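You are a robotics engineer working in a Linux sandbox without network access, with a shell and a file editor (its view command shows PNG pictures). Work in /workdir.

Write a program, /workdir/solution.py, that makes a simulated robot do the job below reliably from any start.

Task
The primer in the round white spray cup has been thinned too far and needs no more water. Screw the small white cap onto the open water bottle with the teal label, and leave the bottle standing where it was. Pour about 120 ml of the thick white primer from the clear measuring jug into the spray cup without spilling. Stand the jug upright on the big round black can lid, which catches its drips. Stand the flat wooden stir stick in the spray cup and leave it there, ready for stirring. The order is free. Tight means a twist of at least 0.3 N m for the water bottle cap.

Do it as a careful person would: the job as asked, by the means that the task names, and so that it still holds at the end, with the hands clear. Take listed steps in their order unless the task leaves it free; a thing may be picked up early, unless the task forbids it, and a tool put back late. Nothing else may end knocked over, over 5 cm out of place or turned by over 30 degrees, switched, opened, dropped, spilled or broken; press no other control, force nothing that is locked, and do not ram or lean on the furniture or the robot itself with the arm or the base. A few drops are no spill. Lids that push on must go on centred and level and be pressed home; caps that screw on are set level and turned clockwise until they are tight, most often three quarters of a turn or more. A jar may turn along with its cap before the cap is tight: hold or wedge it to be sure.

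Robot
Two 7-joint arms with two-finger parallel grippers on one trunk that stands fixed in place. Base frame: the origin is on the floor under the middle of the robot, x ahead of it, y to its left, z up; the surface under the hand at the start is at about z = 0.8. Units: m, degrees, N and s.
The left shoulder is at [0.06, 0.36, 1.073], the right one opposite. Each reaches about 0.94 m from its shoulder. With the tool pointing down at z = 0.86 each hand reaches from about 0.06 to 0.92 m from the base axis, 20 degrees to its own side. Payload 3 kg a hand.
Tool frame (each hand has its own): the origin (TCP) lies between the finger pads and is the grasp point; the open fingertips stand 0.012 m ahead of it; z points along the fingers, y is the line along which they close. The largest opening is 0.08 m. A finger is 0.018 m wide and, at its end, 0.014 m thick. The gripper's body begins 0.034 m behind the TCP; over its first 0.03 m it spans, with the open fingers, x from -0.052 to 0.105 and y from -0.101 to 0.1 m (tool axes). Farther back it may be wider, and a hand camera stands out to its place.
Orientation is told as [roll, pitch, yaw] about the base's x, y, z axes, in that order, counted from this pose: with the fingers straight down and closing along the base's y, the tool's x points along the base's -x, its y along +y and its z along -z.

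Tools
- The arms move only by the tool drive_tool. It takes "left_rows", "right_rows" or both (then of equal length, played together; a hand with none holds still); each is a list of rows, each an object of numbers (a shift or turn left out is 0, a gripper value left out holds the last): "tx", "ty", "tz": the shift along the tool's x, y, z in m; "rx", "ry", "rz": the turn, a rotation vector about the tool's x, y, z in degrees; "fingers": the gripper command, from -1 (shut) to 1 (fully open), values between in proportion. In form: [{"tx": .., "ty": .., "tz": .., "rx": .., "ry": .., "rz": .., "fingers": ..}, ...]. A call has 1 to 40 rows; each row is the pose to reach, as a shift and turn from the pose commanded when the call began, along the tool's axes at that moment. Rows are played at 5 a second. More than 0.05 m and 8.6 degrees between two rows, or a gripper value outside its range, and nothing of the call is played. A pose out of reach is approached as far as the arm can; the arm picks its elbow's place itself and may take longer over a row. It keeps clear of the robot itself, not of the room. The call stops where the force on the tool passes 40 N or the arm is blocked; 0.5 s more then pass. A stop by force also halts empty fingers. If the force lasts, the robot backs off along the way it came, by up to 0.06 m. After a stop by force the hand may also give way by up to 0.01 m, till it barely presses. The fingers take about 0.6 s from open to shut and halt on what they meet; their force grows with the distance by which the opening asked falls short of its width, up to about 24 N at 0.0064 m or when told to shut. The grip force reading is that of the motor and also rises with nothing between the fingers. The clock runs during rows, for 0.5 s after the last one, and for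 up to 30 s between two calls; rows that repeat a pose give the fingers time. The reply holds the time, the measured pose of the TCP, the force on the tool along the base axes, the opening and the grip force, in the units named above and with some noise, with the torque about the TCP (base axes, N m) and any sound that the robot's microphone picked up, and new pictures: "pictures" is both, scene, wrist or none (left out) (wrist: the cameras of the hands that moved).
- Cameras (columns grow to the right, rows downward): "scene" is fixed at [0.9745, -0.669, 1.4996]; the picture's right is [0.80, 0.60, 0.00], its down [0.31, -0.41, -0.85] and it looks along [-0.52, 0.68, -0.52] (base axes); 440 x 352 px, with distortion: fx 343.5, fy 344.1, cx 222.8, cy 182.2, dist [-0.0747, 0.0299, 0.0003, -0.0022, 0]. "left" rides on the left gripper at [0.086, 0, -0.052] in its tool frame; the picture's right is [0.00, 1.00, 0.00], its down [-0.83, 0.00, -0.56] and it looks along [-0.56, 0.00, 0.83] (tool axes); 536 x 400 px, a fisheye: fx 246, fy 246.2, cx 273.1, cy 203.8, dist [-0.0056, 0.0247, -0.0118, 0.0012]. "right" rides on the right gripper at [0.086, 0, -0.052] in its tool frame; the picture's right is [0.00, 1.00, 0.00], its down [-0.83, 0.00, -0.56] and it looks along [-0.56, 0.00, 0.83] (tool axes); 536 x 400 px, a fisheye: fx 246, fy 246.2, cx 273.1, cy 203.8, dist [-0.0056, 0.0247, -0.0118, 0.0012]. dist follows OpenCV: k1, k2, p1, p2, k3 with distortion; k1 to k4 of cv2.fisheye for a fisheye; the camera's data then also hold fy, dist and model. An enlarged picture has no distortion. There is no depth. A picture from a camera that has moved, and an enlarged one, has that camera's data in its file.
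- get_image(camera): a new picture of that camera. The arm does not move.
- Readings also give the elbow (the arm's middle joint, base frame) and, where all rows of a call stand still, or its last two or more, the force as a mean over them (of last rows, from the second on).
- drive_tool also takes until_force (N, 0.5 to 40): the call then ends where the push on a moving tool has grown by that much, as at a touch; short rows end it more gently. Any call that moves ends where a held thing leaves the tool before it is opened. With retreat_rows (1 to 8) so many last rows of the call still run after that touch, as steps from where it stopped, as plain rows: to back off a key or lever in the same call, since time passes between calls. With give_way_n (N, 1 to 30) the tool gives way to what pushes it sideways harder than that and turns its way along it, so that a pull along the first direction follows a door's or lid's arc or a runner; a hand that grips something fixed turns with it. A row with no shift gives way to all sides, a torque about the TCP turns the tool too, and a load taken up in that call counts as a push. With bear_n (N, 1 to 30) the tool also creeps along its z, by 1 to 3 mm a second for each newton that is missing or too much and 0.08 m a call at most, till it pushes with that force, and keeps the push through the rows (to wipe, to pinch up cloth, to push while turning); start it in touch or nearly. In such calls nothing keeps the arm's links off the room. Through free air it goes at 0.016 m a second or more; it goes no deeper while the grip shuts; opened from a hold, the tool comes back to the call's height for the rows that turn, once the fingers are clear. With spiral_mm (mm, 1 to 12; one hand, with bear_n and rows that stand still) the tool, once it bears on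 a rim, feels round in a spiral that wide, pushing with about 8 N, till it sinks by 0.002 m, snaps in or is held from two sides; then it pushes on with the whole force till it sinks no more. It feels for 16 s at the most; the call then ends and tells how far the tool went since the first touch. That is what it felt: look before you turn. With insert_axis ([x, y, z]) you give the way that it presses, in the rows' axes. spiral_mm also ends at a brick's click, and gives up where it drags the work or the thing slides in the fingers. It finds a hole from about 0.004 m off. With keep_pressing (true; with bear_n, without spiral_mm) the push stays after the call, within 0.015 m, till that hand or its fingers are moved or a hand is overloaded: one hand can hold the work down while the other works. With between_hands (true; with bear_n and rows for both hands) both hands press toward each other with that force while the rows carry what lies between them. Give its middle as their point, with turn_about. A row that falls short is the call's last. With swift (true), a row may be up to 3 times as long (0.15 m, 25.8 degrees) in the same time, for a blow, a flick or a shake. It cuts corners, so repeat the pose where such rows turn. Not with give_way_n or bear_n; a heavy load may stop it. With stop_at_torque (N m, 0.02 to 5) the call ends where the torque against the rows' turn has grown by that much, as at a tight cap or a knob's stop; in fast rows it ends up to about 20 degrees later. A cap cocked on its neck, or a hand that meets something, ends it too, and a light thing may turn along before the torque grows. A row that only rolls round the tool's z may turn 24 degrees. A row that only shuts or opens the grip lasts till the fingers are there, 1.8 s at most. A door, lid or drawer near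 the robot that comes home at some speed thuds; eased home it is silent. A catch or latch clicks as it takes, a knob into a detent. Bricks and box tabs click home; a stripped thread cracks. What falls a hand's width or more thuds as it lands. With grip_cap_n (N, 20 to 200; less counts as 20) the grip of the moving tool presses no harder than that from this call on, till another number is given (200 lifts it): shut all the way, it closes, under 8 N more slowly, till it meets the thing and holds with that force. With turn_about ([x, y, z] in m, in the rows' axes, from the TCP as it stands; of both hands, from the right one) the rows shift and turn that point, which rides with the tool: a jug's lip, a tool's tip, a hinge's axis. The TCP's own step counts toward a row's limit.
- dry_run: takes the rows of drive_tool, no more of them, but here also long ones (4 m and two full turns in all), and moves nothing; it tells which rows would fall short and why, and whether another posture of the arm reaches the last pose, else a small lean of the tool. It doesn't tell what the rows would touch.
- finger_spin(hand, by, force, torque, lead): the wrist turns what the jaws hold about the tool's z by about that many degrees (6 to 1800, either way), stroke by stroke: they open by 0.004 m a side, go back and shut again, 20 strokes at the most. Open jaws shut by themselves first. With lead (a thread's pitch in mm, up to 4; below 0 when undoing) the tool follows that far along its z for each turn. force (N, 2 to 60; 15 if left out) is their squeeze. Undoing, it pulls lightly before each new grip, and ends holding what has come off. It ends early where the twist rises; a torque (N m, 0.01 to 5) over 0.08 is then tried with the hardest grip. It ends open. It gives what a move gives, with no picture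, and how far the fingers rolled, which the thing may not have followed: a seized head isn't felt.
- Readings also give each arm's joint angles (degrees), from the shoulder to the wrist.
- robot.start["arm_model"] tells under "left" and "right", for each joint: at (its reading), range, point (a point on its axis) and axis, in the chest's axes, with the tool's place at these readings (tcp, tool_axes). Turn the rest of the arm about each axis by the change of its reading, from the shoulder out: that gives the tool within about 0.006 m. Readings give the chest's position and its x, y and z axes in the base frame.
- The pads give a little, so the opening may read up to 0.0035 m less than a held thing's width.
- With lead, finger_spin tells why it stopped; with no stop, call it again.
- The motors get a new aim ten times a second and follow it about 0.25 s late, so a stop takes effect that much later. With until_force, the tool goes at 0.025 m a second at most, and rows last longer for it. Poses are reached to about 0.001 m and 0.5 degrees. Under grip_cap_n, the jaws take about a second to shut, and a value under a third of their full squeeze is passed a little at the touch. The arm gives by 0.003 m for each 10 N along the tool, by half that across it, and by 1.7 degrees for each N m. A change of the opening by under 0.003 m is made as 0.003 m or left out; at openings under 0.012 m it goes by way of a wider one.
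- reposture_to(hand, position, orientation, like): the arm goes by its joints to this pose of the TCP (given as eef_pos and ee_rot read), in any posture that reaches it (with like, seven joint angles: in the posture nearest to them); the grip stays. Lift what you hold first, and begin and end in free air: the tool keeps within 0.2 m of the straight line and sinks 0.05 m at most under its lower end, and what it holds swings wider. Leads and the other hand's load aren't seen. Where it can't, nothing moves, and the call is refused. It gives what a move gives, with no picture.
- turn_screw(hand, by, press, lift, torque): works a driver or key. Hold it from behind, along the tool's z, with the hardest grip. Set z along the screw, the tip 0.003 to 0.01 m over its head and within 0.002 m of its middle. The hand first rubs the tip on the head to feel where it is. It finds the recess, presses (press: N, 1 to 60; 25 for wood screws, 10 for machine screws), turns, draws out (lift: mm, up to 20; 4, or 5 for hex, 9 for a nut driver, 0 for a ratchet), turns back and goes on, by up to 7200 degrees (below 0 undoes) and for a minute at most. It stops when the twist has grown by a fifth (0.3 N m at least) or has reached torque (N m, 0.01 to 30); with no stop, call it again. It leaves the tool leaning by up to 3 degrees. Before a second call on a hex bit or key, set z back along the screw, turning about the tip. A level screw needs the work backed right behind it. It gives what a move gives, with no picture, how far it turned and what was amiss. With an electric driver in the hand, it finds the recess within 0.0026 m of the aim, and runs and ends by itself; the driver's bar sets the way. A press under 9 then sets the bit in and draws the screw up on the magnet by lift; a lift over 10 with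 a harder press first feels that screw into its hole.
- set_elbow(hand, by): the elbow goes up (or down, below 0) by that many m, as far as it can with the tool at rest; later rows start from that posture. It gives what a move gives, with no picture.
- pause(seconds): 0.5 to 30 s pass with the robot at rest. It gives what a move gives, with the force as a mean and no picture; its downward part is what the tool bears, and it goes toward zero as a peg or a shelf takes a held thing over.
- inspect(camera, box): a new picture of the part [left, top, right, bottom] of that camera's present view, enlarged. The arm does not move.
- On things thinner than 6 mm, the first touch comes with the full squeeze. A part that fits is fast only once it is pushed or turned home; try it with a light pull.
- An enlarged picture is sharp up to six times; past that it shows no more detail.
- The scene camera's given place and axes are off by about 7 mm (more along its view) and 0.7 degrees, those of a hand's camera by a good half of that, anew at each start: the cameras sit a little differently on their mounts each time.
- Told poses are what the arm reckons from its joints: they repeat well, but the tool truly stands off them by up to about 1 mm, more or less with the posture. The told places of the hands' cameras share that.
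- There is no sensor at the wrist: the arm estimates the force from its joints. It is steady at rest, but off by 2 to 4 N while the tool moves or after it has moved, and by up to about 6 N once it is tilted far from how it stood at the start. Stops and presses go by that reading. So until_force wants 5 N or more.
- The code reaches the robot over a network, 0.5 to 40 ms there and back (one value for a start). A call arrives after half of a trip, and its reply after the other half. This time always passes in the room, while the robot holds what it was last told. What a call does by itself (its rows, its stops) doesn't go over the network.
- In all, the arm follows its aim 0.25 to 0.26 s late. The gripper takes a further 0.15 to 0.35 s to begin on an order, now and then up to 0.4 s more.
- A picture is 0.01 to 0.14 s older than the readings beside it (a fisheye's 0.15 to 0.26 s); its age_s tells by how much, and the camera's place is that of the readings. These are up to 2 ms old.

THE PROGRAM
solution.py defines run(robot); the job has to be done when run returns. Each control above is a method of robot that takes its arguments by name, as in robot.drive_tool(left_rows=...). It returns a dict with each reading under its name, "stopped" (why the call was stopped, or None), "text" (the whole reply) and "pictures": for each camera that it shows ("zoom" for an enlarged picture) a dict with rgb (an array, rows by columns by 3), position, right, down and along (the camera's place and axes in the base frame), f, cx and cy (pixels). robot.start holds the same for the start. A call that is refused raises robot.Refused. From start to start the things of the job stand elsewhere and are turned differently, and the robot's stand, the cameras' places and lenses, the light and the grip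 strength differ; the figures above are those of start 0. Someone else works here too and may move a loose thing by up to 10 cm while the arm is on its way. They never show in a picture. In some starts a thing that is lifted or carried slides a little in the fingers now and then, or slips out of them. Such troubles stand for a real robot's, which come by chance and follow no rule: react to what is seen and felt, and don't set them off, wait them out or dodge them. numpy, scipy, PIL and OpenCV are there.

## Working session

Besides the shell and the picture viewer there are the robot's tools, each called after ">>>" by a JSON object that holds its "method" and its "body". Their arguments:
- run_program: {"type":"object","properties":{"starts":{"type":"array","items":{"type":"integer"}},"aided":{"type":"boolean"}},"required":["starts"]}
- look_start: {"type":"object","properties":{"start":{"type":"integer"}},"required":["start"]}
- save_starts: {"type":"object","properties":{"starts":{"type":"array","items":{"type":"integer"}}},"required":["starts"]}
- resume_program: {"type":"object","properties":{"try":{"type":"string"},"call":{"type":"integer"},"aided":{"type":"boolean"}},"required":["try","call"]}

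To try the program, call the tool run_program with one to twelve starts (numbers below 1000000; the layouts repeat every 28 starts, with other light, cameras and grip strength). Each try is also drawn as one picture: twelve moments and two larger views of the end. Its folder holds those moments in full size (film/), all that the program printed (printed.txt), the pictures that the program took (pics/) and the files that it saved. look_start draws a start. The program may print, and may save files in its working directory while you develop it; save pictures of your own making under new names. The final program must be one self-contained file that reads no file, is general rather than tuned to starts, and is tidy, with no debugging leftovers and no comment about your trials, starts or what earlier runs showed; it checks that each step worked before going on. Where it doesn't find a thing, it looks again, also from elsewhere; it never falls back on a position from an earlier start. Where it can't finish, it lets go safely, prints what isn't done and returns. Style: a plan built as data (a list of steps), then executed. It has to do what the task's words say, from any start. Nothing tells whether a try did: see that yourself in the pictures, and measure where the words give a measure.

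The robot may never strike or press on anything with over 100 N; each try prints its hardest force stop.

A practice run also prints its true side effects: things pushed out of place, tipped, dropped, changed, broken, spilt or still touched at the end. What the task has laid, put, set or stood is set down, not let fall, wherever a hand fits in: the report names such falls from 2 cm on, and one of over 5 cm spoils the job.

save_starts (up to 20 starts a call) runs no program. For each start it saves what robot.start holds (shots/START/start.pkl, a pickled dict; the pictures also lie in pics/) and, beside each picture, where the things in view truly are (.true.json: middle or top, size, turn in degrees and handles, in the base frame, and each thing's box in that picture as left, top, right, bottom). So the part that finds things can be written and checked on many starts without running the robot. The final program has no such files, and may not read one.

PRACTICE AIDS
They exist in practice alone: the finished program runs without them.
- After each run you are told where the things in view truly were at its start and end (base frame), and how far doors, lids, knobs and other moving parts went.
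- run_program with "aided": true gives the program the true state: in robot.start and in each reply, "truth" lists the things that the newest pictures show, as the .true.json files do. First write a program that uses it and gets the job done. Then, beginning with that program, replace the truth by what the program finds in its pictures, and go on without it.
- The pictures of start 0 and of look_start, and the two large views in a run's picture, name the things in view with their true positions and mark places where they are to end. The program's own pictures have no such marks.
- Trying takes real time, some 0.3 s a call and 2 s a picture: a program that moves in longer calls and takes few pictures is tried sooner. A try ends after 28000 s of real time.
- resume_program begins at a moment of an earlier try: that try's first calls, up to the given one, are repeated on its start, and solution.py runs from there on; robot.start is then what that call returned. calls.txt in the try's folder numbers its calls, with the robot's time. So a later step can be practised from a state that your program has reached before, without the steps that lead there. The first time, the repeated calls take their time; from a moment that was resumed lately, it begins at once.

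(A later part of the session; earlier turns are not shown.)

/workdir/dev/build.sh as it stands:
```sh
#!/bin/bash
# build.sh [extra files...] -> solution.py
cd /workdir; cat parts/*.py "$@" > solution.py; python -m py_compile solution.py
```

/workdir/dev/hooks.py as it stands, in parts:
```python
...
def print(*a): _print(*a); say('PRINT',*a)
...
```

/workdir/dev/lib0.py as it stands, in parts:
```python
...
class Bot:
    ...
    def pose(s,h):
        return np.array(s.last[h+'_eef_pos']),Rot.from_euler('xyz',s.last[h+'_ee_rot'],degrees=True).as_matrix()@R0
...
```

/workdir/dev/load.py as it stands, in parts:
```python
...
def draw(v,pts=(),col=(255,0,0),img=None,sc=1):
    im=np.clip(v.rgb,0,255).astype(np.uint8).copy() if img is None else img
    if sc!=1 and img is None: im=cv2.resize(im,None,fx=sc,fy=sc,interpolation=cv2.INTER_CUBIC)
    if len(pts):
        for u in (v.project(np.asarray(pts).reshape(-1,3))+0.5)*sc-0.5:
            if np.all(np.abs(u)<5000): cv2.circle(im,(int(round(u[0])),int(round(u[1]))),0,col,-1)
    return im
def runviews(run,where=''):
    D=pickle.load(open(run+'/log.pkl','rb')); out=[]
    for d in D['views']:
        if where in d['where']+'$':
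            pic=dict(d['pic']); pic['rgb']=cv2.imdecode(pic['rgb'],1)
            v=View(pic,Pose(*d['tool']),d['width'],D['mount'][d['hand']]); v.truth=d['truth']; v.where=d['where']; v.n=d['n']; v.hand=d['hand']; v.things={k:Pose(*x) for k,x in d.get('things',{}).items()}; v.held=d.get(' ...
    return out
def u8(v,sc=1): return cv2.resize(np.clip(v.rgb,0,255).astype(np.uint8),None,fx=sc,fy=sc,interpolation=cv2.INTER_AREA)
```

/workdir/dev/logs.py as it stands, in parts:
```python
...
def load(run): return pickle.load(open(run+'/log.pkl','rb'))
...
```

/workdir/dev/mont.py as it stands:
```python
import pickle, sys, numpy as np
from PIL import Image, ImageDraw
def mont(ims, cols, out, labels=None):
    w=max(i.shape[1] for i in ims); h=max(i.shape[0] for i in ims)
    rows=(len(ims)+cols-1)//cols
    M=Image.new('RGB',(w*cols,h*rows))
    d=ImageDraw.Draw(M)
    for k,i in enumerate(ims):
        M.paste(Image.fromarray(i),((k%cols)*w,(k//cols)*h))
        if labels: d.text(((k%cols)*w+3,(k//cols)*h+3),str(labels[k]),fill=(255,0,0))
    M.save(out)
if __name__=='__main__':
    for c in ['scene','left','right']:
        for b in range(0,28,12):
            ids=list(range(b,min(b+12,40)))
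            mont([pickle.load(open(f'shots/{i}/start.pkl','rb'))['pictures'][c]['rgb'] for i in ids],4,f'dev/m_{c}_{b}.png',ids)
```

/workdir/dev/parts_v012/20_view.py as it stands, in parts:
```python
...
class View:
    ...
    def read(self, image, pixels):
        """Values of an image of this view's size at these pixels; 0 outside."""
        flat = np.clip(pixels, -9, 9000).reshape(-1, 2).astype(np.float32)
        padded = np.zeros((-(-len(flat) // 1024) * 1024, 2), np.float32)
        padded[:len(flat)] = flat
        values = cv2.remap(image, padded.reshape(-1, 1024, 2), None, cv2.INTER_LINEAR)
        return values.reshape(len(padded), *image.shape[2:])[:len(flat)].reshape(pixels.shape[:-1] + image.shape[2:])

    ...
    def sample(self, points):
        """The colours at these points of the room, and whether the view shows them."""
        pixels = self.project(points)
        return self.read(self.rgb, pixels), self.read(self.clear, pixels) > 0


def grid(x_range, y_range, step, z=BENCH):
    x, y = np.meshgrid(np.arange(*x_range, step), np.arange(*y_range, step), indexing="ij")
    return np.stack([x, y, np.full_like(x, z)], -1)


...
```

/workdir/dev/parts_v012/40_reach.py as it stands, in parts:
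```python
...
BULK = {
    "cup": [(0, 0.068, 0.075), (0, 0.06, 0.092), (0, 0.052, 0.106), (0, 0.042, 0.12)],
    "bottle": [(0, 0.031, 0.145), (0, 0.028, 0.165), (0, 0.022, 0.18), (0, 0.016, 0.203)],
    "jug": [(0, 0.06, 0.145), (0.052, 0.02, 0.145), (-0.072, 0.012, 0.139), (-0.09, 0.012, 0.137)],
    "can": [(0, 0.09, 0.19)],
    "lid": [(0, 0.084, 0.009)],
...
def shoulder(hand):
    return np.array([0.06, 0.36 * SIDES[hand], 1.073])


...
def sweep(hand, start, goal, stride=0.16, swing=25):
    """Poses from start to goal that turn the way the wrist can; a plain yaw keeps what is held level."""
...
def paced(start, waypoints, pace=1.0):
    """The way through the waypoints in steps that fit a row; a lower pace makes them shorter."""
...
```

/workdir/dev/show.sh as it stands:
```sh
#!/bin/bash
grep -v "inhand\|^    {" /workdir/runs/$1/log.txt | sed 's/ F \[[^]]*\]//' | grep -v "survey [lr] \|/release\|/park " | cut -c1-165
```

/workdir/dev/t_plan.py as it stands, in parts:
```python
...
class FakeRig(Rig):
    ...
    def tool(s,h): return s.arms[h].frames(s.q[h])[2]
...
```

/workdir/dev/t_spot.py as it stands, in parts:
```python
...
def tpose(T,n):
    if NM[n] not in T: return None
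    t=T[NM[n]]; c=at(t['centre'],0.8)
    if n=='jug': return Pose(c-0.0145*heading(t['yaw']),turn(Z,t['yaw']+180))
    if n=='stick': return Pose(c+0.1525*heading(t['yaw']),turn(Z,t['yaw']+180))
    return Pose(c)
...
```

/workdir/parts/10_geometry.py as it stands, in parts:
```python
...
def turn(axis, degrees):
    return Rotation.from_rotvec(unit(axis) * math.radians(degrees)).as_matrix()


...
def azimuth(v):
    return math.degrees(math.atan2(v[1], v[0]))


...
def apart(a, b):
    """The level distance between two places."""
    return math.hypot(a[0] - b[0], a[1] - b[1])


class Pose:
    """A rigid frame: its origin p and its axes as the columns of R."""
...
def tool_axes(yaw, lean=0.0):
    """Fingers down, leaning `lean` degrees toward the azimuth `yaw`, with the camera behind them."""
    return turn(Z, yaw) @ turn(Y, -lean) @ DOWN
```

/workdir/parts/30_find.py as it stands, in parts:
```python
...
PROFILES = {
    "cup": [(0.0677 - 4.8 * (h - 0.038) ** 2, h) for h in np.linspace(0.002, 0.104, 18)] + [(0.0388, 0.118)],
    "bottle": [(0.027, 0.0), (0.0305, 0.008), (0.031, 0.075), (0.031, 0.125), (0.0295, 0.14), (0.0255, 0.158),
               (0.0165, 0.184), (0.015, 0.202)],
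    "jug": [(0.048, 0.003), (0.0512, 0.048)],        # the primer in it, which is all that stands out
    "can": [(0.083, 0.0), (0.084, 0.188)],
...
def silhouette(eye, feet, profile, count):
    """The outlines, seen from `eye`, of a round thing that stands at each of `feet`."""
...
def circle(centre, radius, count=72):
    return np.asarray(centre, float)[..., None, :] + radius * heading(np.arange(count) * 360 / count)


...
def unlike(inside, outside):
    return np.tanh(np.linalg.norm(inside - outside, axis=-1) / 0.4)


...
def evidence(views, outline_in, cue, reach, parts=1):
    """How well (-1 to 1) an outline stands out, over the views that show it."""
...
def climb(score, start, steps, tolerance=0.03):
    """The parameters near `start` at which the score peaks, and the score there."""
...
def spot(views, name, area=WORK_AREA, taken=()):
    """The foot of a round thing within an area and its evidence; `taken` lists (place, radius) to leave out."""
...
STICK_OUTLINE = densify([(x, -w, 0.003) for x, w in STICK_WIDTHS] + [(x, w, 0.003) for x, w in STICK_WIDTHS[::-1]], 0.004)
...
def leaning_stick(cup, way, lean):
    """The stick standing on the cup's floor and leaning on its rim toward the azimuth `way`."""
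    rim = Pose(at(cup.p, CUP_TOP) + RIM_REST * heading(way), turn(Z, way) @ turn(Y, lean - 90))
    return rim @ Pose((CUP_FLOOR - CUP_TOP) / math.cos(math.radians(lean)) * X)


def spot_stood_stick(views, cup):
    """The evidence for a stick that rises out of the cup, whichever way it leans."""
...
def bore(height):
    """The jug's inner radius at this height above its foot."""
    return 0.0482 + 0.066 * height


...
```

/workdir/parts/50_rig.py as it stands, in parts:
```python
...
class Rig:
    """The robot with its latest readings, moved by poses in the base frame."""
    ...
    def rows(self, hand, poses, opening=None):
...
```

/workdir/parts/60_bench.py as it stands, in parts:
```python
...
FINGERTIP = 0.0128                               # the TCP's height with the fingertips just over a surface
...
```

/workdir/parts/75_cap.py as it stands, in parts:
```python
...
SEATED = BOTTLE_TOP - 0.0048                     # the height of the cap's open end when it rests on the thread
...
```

```bash
cd /workdir; cat > dev/t_b.py <<'E'
exec(open('/workdir/dev/load.py').read())
ims=[]
for run in ('014_start28','014_start43','014_start39'):
    vs=runviews('runs/'+run,'examine_stick/watch')[:2]
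    for v in vs:
        print(run,v.hand,round(v.focal[0]),round(spot_stood_stick([v],v.things['stood stick']),2))
        ims.append(cv2.resize(u8(v),(300,300),interpolation=cv2.INTER_AREA))
for run in ('014_start35','014_start30'):
    v=runviews('runs/'+run,'stand_jug/watch')[0]; ims.append(cv2.resize(draw(v,silhouette(v.pose.p,v.things['lid'].p,PROFILES['lid'],100)),(300,300),interpolation=cv2.INTER_AREA))
cv2.imwrite('dev/v.png',np.vstack([np.hstack(ims[:4]),np.hstack(ims[4:])])[...,::-1])
E
python dev/t_b.py; grep -h "refit confirm" runs/014*/log.txt | awk '{a[$4]=a[$4]" "$5"/"$6} END{for(k in a) print k,a[k]}'; grep -h "fit_spout" runs/014*/log.txt | awk '{printf "%s ",$NF}'
```

```text
014_start28 left 831 0.67
014_start28 right 829 0.74
014_start43 left 831 0.65
014_start43 right 840 0.78
014_start39 left 826 0.63
014_start39 right 890 0.72
cap  0.70/0.2 0.62/1.3 0.70/0.8 0.72/0.2 0.70/0.3 0.74/1.5 0.84/0.7 0.88/0.3 0.87/0.8 0.88/0.9 0.88/1.2 0.80/0.2 0.77/0.1 0.87/0.4 0.89/1.7 0.74/0.8 0.78/0.4 0.86/0.5 0.92/0.3 0.51/1.4 0.84/1.2 0.85/0.4 0.78/0.3 0.73/0.5
lid  0.67/5.2 0.42/1.6 0.71/4.3 0.57/0.7 0.63/7.7 0.32/3.8 0.44/3.4 0.65/3.5 0.49/2.1 0.50/1.6 0.39/5.9 0.63/3.4 0.70/4.1
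cup  0.93/8.4 0.88/19.1 0.58/2.6 0.68/6.5 0.81/9.9 0.80/9.6 0.81/9.8 0.84/10.0 0.72/2.4 0.76/11.0 0.81/9.3 0.96/8.3 0.70/5.9 0.70/8.6 0.71/9.2 0.82/10.7 0.55/3.1 0.64/4.6 0.62/3.1 0.57/14.2 0.75/5.6 0.84/6.7 0.70/3.9 0.96/9.6 0.96/10.3
jug  1.00/0.2 0.87/2.6 0.87/0.7 1.00/1.3 0.69/2.6 0.87/1.4 0.91/0.2 0.96/1.3 0.76/0.7 0.83/3.4 0.64/3.6 0.84/4.5 0.81/3.2 0.76/1.3 0.89/1.4
stick  0.98/0.6 0.04/12.5 0.96/0.2 0.97/1.7 0.90/1.5 0.96/2.9 0.94/0.6 0.97/1.1 0.97/0.4 0.64/2.1 0.97/0.7 0.71/2.3 0.94/1.8 0.77/2.8
0.33 0.27 0.32 0.51 0.34 0.24 0.43 0.52 0.50 0.37 0.39 0.41 0.44 0.28 0.26 0.30 0.31 0.34 0.20 0.32 0.38 0.40 0.56 0.47 0.47 0.57 0.23 0.33 0.20 0.61 0.20 0.30 0.32 0.52 0.12 0.08 0.30 0.63 0.43 0.43 
```

View /workdir/dev/v.png

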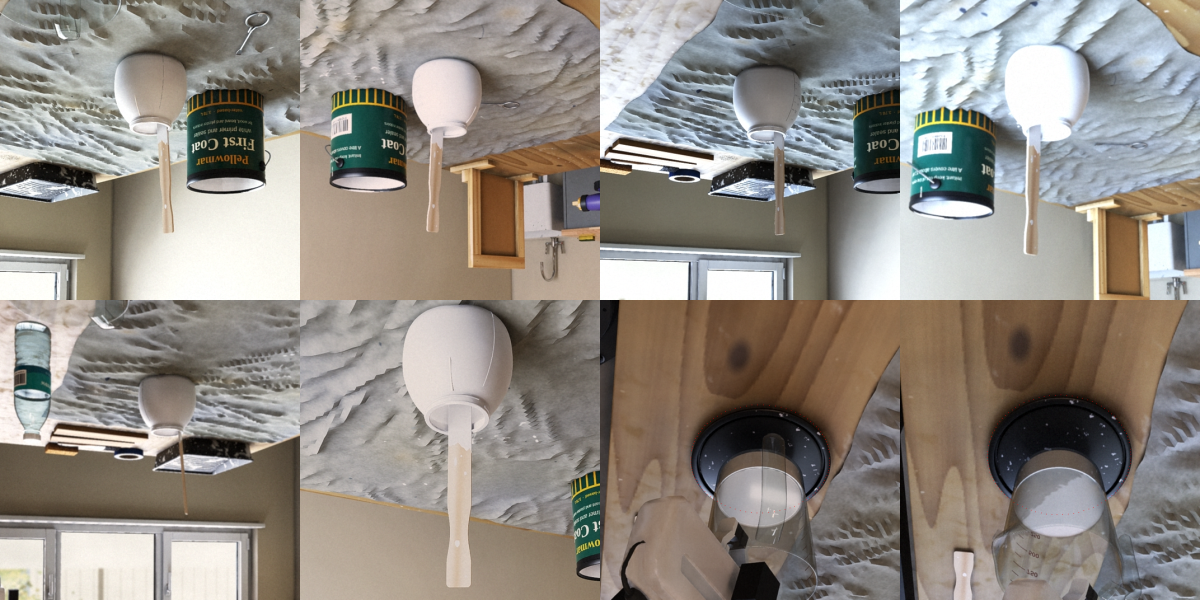

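```bash
cd /workdir; cat > dev/t_b.py <<'E'
exec(open('/workdir/dev/load.py').read())
def wooden(inside,outside): return unlike(inside,outside)*np.clip((inside[...,0]-inside[...,2])/0.15,0,1)
def stood(view,cup,cue):
    upper = STICK_OUTLINE[STICK_OUTLINE[:, 0] > 0.18][::2]
    def scores(leans):
        outlines = np.array([leaning_stick(cup, *lean) @ upper for lean in leans])
        return evidence([view], lambda v: outlines, cue, 3.0)
    leans = np.array(list(itertools.product(range(0, 360, 4), np.arange(0, 44, 1.5))))
    return max(climb(lambda lean: scores([lean])[0], start, (3, 1), 0.1)[1] for start in leans[np.argsort(-scores(leans))[:4]])
P,N,LP,LN=[],[],[],[]
for run in sorted(glob.glob('runs/014_start*')):
    vs=runviews(run,'watch')
    w=[v for v in vs if 'examine_stick' in v.where][:2]
    P.append([[stood(v,v.things['stood stick'],c) for v in w] for c in (unlike,wooden)])
    for v in [v for v in vs if 'tip_jug' in v.where or 'stand_jug' in v.where]:
        cup=v.things['cup' if 'tip' in v.where else 'lid']
        N.append([stood(v,cup,c) for c in (unlike,wooden)]+['tip' in v.where])
        if 'stand_jug' in v.where:
            g=v.things['lid']; x,y=g.p[:2]; f,s=spot([v],'lid',((x-0.13,x+0.13),(y-0.13,y+0.13))); LP.append((s,1000*apart(f.p,g.p)))
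P=np.array(P);N=np.array(N)
for k in range(2): print('pos min',np.sort(P[:,k].min(1)).round(2),'\n    max',np.sort(P[:,k].max(1)).round(2),'\n neg',np.sort(N[N[:,2]>0,k]).round(2))
print(np.array(LP).T.round(2))
E
python dev/t_b.py
```

```text
pos min [0.69 0.7  0.7  0.7  0.71 0.73 0.76 0.77 0.81 0.81 0.83 0.86] 
    max [0.72 0.75 0.77 0.78 0.78 0.83 0.83 0.83 0.86 0.89 0.9  0.91] 
 neg [0.53 0.57 0.62 0.62 0.63 0.72 0.72 0.73 0.73 0.76 0.76 0.77 0.81]
pos min [0.17 0.39 0.55 0.56 0.57 0.59 0.59 0.6  0.62 0.7  0.71 0.75] 
    max [0.62 0.66 0.67 0.68 0.72 0.74 0.75 0.76 0.78 0.83 0.89 0.9 ] 
 neg [0.13 0.26 0.35 0.38 0.39 0.41 0.42 0.42 0.5  0.5  0.54 0.55 0.63]
[[ 0.69  0.55  0.73  0.59  0.63  0.5   0.59  0.48  0.69  0.51  0.52  0.53  0.68  0.73]
 [10.46  4.86  7.44  2.09 13.35  3.73  0.57 12.07  8.57  1.86  1.97  0.9   7.92  5.82]]
```

```bash
cd /workdir; cat > dev/t_c.py <<'E'
exec(open('/workdir/dev/t_spot.py').read().split("if __name__")[0])
def surveys(run):
    vs=runviews(run,'survey$'); out=[]; 
    for v in vs:
        if not out or v.n-out[-1][-1].n>1: out.append([])
        out[-1].append(v)
    return out
if __name__=='__main__':
  for run in sorted(glob.glob('runs/014_start*')):
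    S=surveys(run); o=[]
    for k,vs in enumerate(S[:4]):
        T=vs[-1].truth
        if len(vs)<8: continue
        j=[]
        for h in (0.03,0.04,0.048):
            PROFILES['jug']=[(0.048,0.003),(bore(h),h)]
            f,s=spot(vs,'jug',taken=[(tpose(T,'cup').p,0.078)]); j.append('%.2f%s'%(s,'' if apart(f.p,tpose(T,'jug').p)<0.015 else '!'))
        o.append('jug '+' '.join(j))
    print(run[-2:],*o,sep=' | ',flush=True)
E
python dev/t_c.py
```

```text
28 | jug 0.45! 0.51 0.73 | jug 0.75 0.88 0.93 | jug 0.73 0.90 0.94 | jug 0.66 0.87 0.93
30 | jug 0.51 0.58 0.76 | jug 0.67 0.80 0.88 | jug 0.62 0.79 0.89
31 | jug 0.48 0.67 0.80
33 | jug 0.50 0.53 0.71 | jug 0.74 0.89 0.93
34 | jug 0.53 0.75 0.83
35 | jug 0.45 0.64 0.79 | jug 0.79 0.70 0.48 | jug 0.79 0.66 0.46
36 | jug 0.40 0.55 0.77
38 | jug 0.61 0.85 0.85
39 | jug 0.44 0.63 0.72
43 | jug 0.51 0.68 0.81 | jug 0.45 0.60 0.70
45 | jug 0.51 0.60 0.75 | jug 0.65 0.76 0.84 | jug 0.62 0.74 0.85 | jug 0.59 0.71 0.82
52 | jug 0.54 0.64 0.79
```

```bash
cd /workdir; cat > dev/t_b.py <<'E'
exec(open('/workdir/dev/t_c.py').read().split("if __name__=='__main__':\n  for run")[0])
ims=[]
for run in sorted(glob.glob('runs/014_start*')):
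    vs=surveys(run)[0]; T=vs[-1].truth
    th={n:tpose(T,n) for n in NM if NM[n] in T}; cap=th['lid']+(-0.01,-0.53,0)
    taken=[(p@(o*X),r+0.01) for n,p in th.items() if n not in('cap','can') for o,r,_ in BULK[n]]
    x,y=cap.p[:2]; f,s=spot(vs,'cap',((x-.02,x+.02),(y-.02,y+.02)))
    g,t=spot(vs,'cap',taken=taken+[(cap.p,0.03)]); h,u=spot(vs,'cap',taken=taken)
    print(run[-2:],'true %.2f false %.2f at'%(s,t),g.p[:2].round(2),'found',apart(h.p,cap.p)<0.01,end=' | ')
    if run[-2:] in('35','30','33'):
        pts=grid((0.05,1.0),(-0.85,0.65),0.003); acc=[];
        for v in vs:
            rgb,seen=v.sample(pts); acc.append(np.where(seen[...,None],rgb,np.nan))
        im=np.nan_to_num(np.nanmedian(acc,0)).astype(np.uint8).copy()
        for p,c in((cap.p,(0,255,0)),(g.p,(255,0,0))): cv2.circle(im,(int((p[1]+.85)/.003),int((p[0]-.05)/.003)),10,c,1)
        ims.append(im)
cv2.imwrite('dev/v.png',np.hstack(ims)[...,::-1])
E
python dev/t_b.py 2>/dev/null
```

```text
28 true 0.71 false 0.46 at [0.64 0.  ] found True | 30 true 0.57 false 0.50 at [0.63 0.18] found True | 31 true 0.69 false 0.54 at [ 0.69 -0.35] found True | 33 true 0.76 false 0.53 at [ 0.63 -0.27] found True | 34 true 0.68 false 0.47 at [0.73 0.23] found True | 35 true 0.59 false 0.46 at [ 0.59 -0.05] found True | 36 true 0.85 false 0.47 at [0.68 0.28] found True | 38 true 0.58 false 0.50 at [ 0.68 -0.12] found True | 39 true 0.59 false 0.50 at [ 0.54 -0.1 ] found True | 43 true 0.67 false 0.43 at [0.73 0.23] found True | 45 true 0.81 false 0.49 at [ 0.63 -0.12] found True | 52 true 0.79 false 0.50 at [0.68 0.23] found True | 
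```

View /workdir/dev/v.png

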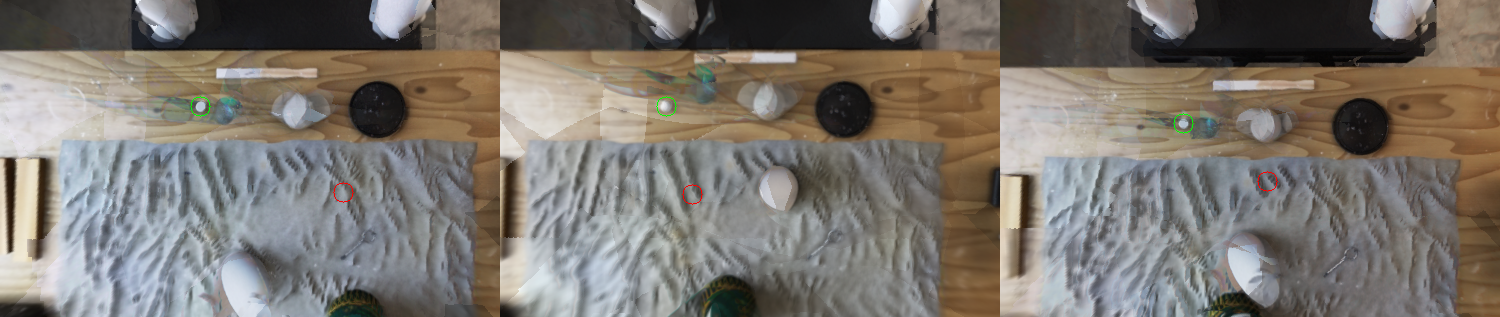

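```bash
cd /workdir; cat > dev/x3.py <<'E'

def run(robot):
    rig=Rig.__new__(Rig); rig.robot=robot; rig.state=robot.start
    t=rig.tool('right'); print(t.p)
    def dry(tag,w):
        r=robot.dry_run(right_rows=rig.rows('right',w[:40])); print(tag,[str(v)[:95] for k,v in r.items() if 'short' in k] or 'ok')
    for tag,d in (('+x',X),('-x',-X),('+y',Y),('-y',-Y),('+z',Z),('-z',-Z)):
        dry(tag,[t+d*k*0.005 for k in range(1,9)])
    for a in (5,-5): dry('yaw%d'%a,[Pose(t.p,turn(Z,a*k)@t.R) for k in range(1,19)])
    for a in (3,-3): dry('lean%d'%a,[Pose(t.p,turn(Y,a*k)@t.R) for k in range(1,7)])
    neck=np.array([0.336,-0.233,SEATED+FINGERTIP]); seat=Pose(neck,tool_axes(azimuth(neck-shoulder('right'))+45))
    for up in (0.03,0.06,0.1):
        dry('up%.2f'%up,[t+up*Z]+sweep('right',t+up*Z,seat+(0.04+up)*Z)+[seat+0.02*Z,seat]+[seat@Pose(R=turn(Z,a)) for a in (20,40,60,30,0,-20,-40,-60)])
    dry('plain',sweep('right',t,seat+0.04*Z)+[seat])
    dry('paced',paced(t,sweep('right',t,seat+0.04*Z)+[seat],0.5))
E
dev/build.sh dev/x3.py; sed -n 88,94p runs/014_start33/calls.txt | cut -c1-100
```

```text
88 200.5 s drive_tool
89 200.6 s dry_run
90 201.7 s drive_tool
91 201.7 s inspect
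92 201.8 s inspect
93 202.6 s drive_tool
94 206.5 s drive_tool
```

>>> {"method": "resume_program", "body": {"try": "014_start33", "call": 90}}

```text
start 33: the program ran to its end; ended at 202 s after 15 calls; force stops 0; side effects: water bottle is still touched; water bottle/cap is still touched; picture: runs/015_start33/film.png
truly, at the start (base frame, m): water bottle middle [0.336, -0.233, 0.899], turned 45.0 degrees; measuring jug middle [0.364, -0.03, 0.872], turned 81.0 degrees; spray cup middle [0.611, -0.016, 0.86], turned -76.0 degrees; primer can lid middle [0.38, 0.18, 0.804], turned -90.0 degrees; stir stick middle [0.225, -0.115, 0.802], turned 90.0 degrees; water bottle cap middle [0.37, -0.35, 0.805], turned -90.0 degrees
truly, at the end (base frame, m): water bottle middle [0.336, -0.233, 0.899], turned 44.0 degrees; measuring jug middle [0.395, 0.184, 0.881], turned 16.0 degrees; spray cup middle [0.611, -0.016, 0.86], turned -76.0 degrees; primer can lid middle [0.38, 0.18, 0.804], turned -90.0 degrees; stir stick middle [0.225, -0.115, 0.802], turned 90.0 degrees; water bottle cap middle [0.4, -0.233, 1.042], turned -46.0 degrees
truly, parts that move: gun battery latch turns from 0 (shut) to 45 (open) degrees: -0 at the start, -0 to -0 on the way, -0 at the end
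[ 0.4015 -0.2327  1.0485]
+x ok
-x ['row 1, 2, 3, 4, 5, 6, 7, 8 (row 1: the arm would meet the other arm; short by 0.005 m and 0.0 d']
+y ['row 1, 2, 3, 4, 5, 6, 7, 8 (row 1: the arm would meet the other arm; short by 0.005 m and 0.0 d']
-y ok
+z ok
-z ['row 1, 2, 3, 4, 5, 6, 7, 8 (row 1: the arm would meet the other arm; short by 0.005 m and 0.0 d']
yaw5 ['row 1, 2, 3, 4, 5, 6, 7, 8, 9, 10, 11, 12, 13, 14, 15, 16, 17, 18 (row 1: the arm would meet th']
yaw-5 ok
lean3 ok
lean-3 ok
up0.03 ok
up0.06 ok
up0.10 ok
plain ['row 1, 2, 3, 4, 5 (row 1: the arm would meet the other arm; short by 0.016 m and 18.0 degrees; ']
paced ['row 1, 2, 3, 4, 5, 6, 7, 8, 9, 10, 11, 12, 13, 14, 15, 16, 17, 18, 19, 20, 21, 22 (row 1: the a']
```

```bash
cd /workdir; for r in runs/014_start*; do echo "${r: -2} $(grep -o 'full [0-9]* left [0-9]* poured [-0-9]*' $r/log.txt | awk '{printf "%s/%s ",$2,$6}') | $(grep -c 'tip_jug.*pause' $r/calls.txt) | $(grep 'fingers rolled' $r/log.txt | grep -o "rolled': [0-9.]*\|twist[^,]*" | tr '\n' ' ' | cut -c1-100) $(grep -o 'proud.*' $r/log.txt | tr '\n' ' ')"; done; cat dev/t_pour.py; dev/show.sh 014_start28 | grep -A8 "^[0-9]* [0-9]*s seat_cap r" | head -12; grep "^    {" runs/014_start28/log.txt
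```

```text
28 385/0 385/116 385/116  | 0 | twist at the wrist rose to the torque asked for' rolled': 394.0  proud 43.9 proud -1.1 
30 394/0 394/118 394/116  | 0 |  proud 42.5 proud 41.1 proud 41.3 
31 345/0 345/129 345/127  | 0 | twist at the wrist rose to the torque asked for' rolled': 253.0  proud 41.5 proud -1.3 
33 399/0 399/130 399/129  | 0 |  proud 42.3 proud 42.1 
34 325/0 325/117 325/116  | 0 | twist at the wrist rose to the torque asked for' rolled': 272.0  proud 42.4 proud -0.9 
35 343/0 343/131 343/136 343/130  | 0 | twist at the wrist rose to the torque asked for' rolled': 251.0  proud 40.6 proud -0.4 
36 387/0 387/116 387/115  | 0 | twist at the wrist rose to the torque asked for' rolled': 267.0  proud 41.7 proud -1.1 
38 304/0 304/115 304/114  | 0 | twist at the wrist rose to the torque asked for' rolled': 266.0  proud 43.7 proud -0.6 
39 327/0 327/106 327/128 327/128  | 0 | twist at the wrist rose to the torque asked for' rolled': 277.0  proud 41.0 proud -0.1 
43 330/0 330/-2 330/115 330/117  | 0 | twist at the wrist rose to the torque asked for' rolled': 276.0  proud 32.3 proud -0.5 
45 403/0 403/114 403/118  | 0 |  
52 397/0 397/121 397/123  | 0 | twist at the wrist rose to the torque asked for' rolled': 270.0  proud 42.6 proud -1.0 
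exec(open('/workdir/dev/load.py').read())
def tool_of(r,h): return Pose(r[h+'_eef_pos'],Rotation.from_euler('xyz',r[h+'_ee_rot'],degrees=True).as_matrix()@DOWN)
if __name__=='__main__':
 for run in sorted(sum([glob.glob('runs/'+a+'*') for a in sys.argv[1:]],[])):
    D=pickle.load(open(run+'/log.pkl','rb')); L=D['log']
    V=runviews(run,'examine_jug$'); lv=[]
    for v in V:
        t=v.truth['measuring jug']; foot=at(np.array(t['centre'])-0.0145*heading(t['yaw']),0.808 if t['centre'][2]>0.877 else 0.8)
        f,h,q=fit_primer(v,Pose(foot)); lv.append((v.hand[0],millilitres(h),q))
    k=0
    for i,c in enumerate(L):
        if c['name']=='pause' and c['args']['seconds']>=10:
            d=[x for x in D['views'] if x['n']>i and x['held']][0]; hand=list(d['held'])[0]; _,gp,gR=d['held'][hand]
            d0=[x for x in D['views'] if x['n']<i and 'jug' in x['things']][-1]; grip=Pose(*d0['things']['jug']).inverse()@Pose(gp,gR)
            jug=tool_of(c['read'],hand)@grip.inverse(); tilt=np.degrees(np.arccos(jug.R[2,2])); t=c['truth']['measuring jug']
            side=np.degrees(np.arcsin(jug.R[2,1]))
            cen=jug.inverse()@np.array(t['centre'])
            print(run[5:],hand[0],'around %.0f lean %.0f'%(wrap(azimuth(grip.p)-180),np.degrees(np.arcsin(grip.R[2,0]))),'tilt meas %.2f true %s'%(tilt,t['tilt']),'c',np.round(1000*(cen-[-0.0145,0,0.0725]),1),
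               '%s %.0f(%.2f) -> %s %.0f(%.2f)'%(*lv[k],*lv[k+1]),'excess %.0f'%(kept_at(tilt)-lv[k+1][1]),'F',c['read'][hand+'_grasp_force'],c['read'][hand+'_width']); k+=1
93 216s seat_cap r [ 0.3849 -0.2601  1.0266] w 0.0292 q [ 12 -35   5 159   4  56 -48]  
94 220s seat_cap/lower r [ 0.3858 -0.2604  1.0063] w 0.0292 q [ 12 -33   5 161   4  52 -48] STOP stopped in row 18 (right hand): the force on the tool changed by as 
95 237s seat_cap r [ 0.3866 -0.2605  1.0058] w 0.0292 q [ 13 -33   4 161   3  52 -49]  
  ~ fit_held_cap held_cap [-2.2 -0.4 12.7] 0.92 proud -1.1
97 239s seat_cap r [ 0.3864 -0.2604  1.0059] w 0.0422 q [ 13 -33   4 161   3  52 -49]  
98 240s tighten l [ 0.3891 -0.2564  0.9046] w 0.0541 q [   8   58   51   96   47   50 -125]  
99 242s tighten r [ 0.3852 -0.2602  1.0038] w 0.0422 q [ 12 -33   5 161   3  52 -46]  
100 283s tighten r [ 0.3854 -0.2604  1.0009] w 0.0456 q [  1 -33  16 161  11  52   8] STOP the twist at the wrist rose to the torque asked for 
  MOVED cap [0.385, -0.261, 0.999] y14.0 -> [0.386, -0.26, 0.997] y109.0 t0
101 285s tighten r [ 0.385  -0.2606  1.0411] w 0.0456 q [  1 -37  15 157  10  60   8]  
111 306s examine_bottle/examine_neck/hover r [ 0.4507 -0.2598  1.0493] w 0.0456 q [  0 -13  12 134   6  77   9]  
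  ~ fit_round examine_neck cap 0.87
    {'stopped': 'the twist at the wrist rose to the torque asked for', 'clock': 283.2, 'fingers rolled': 394.0, 'strokes': 5} 22.5
```

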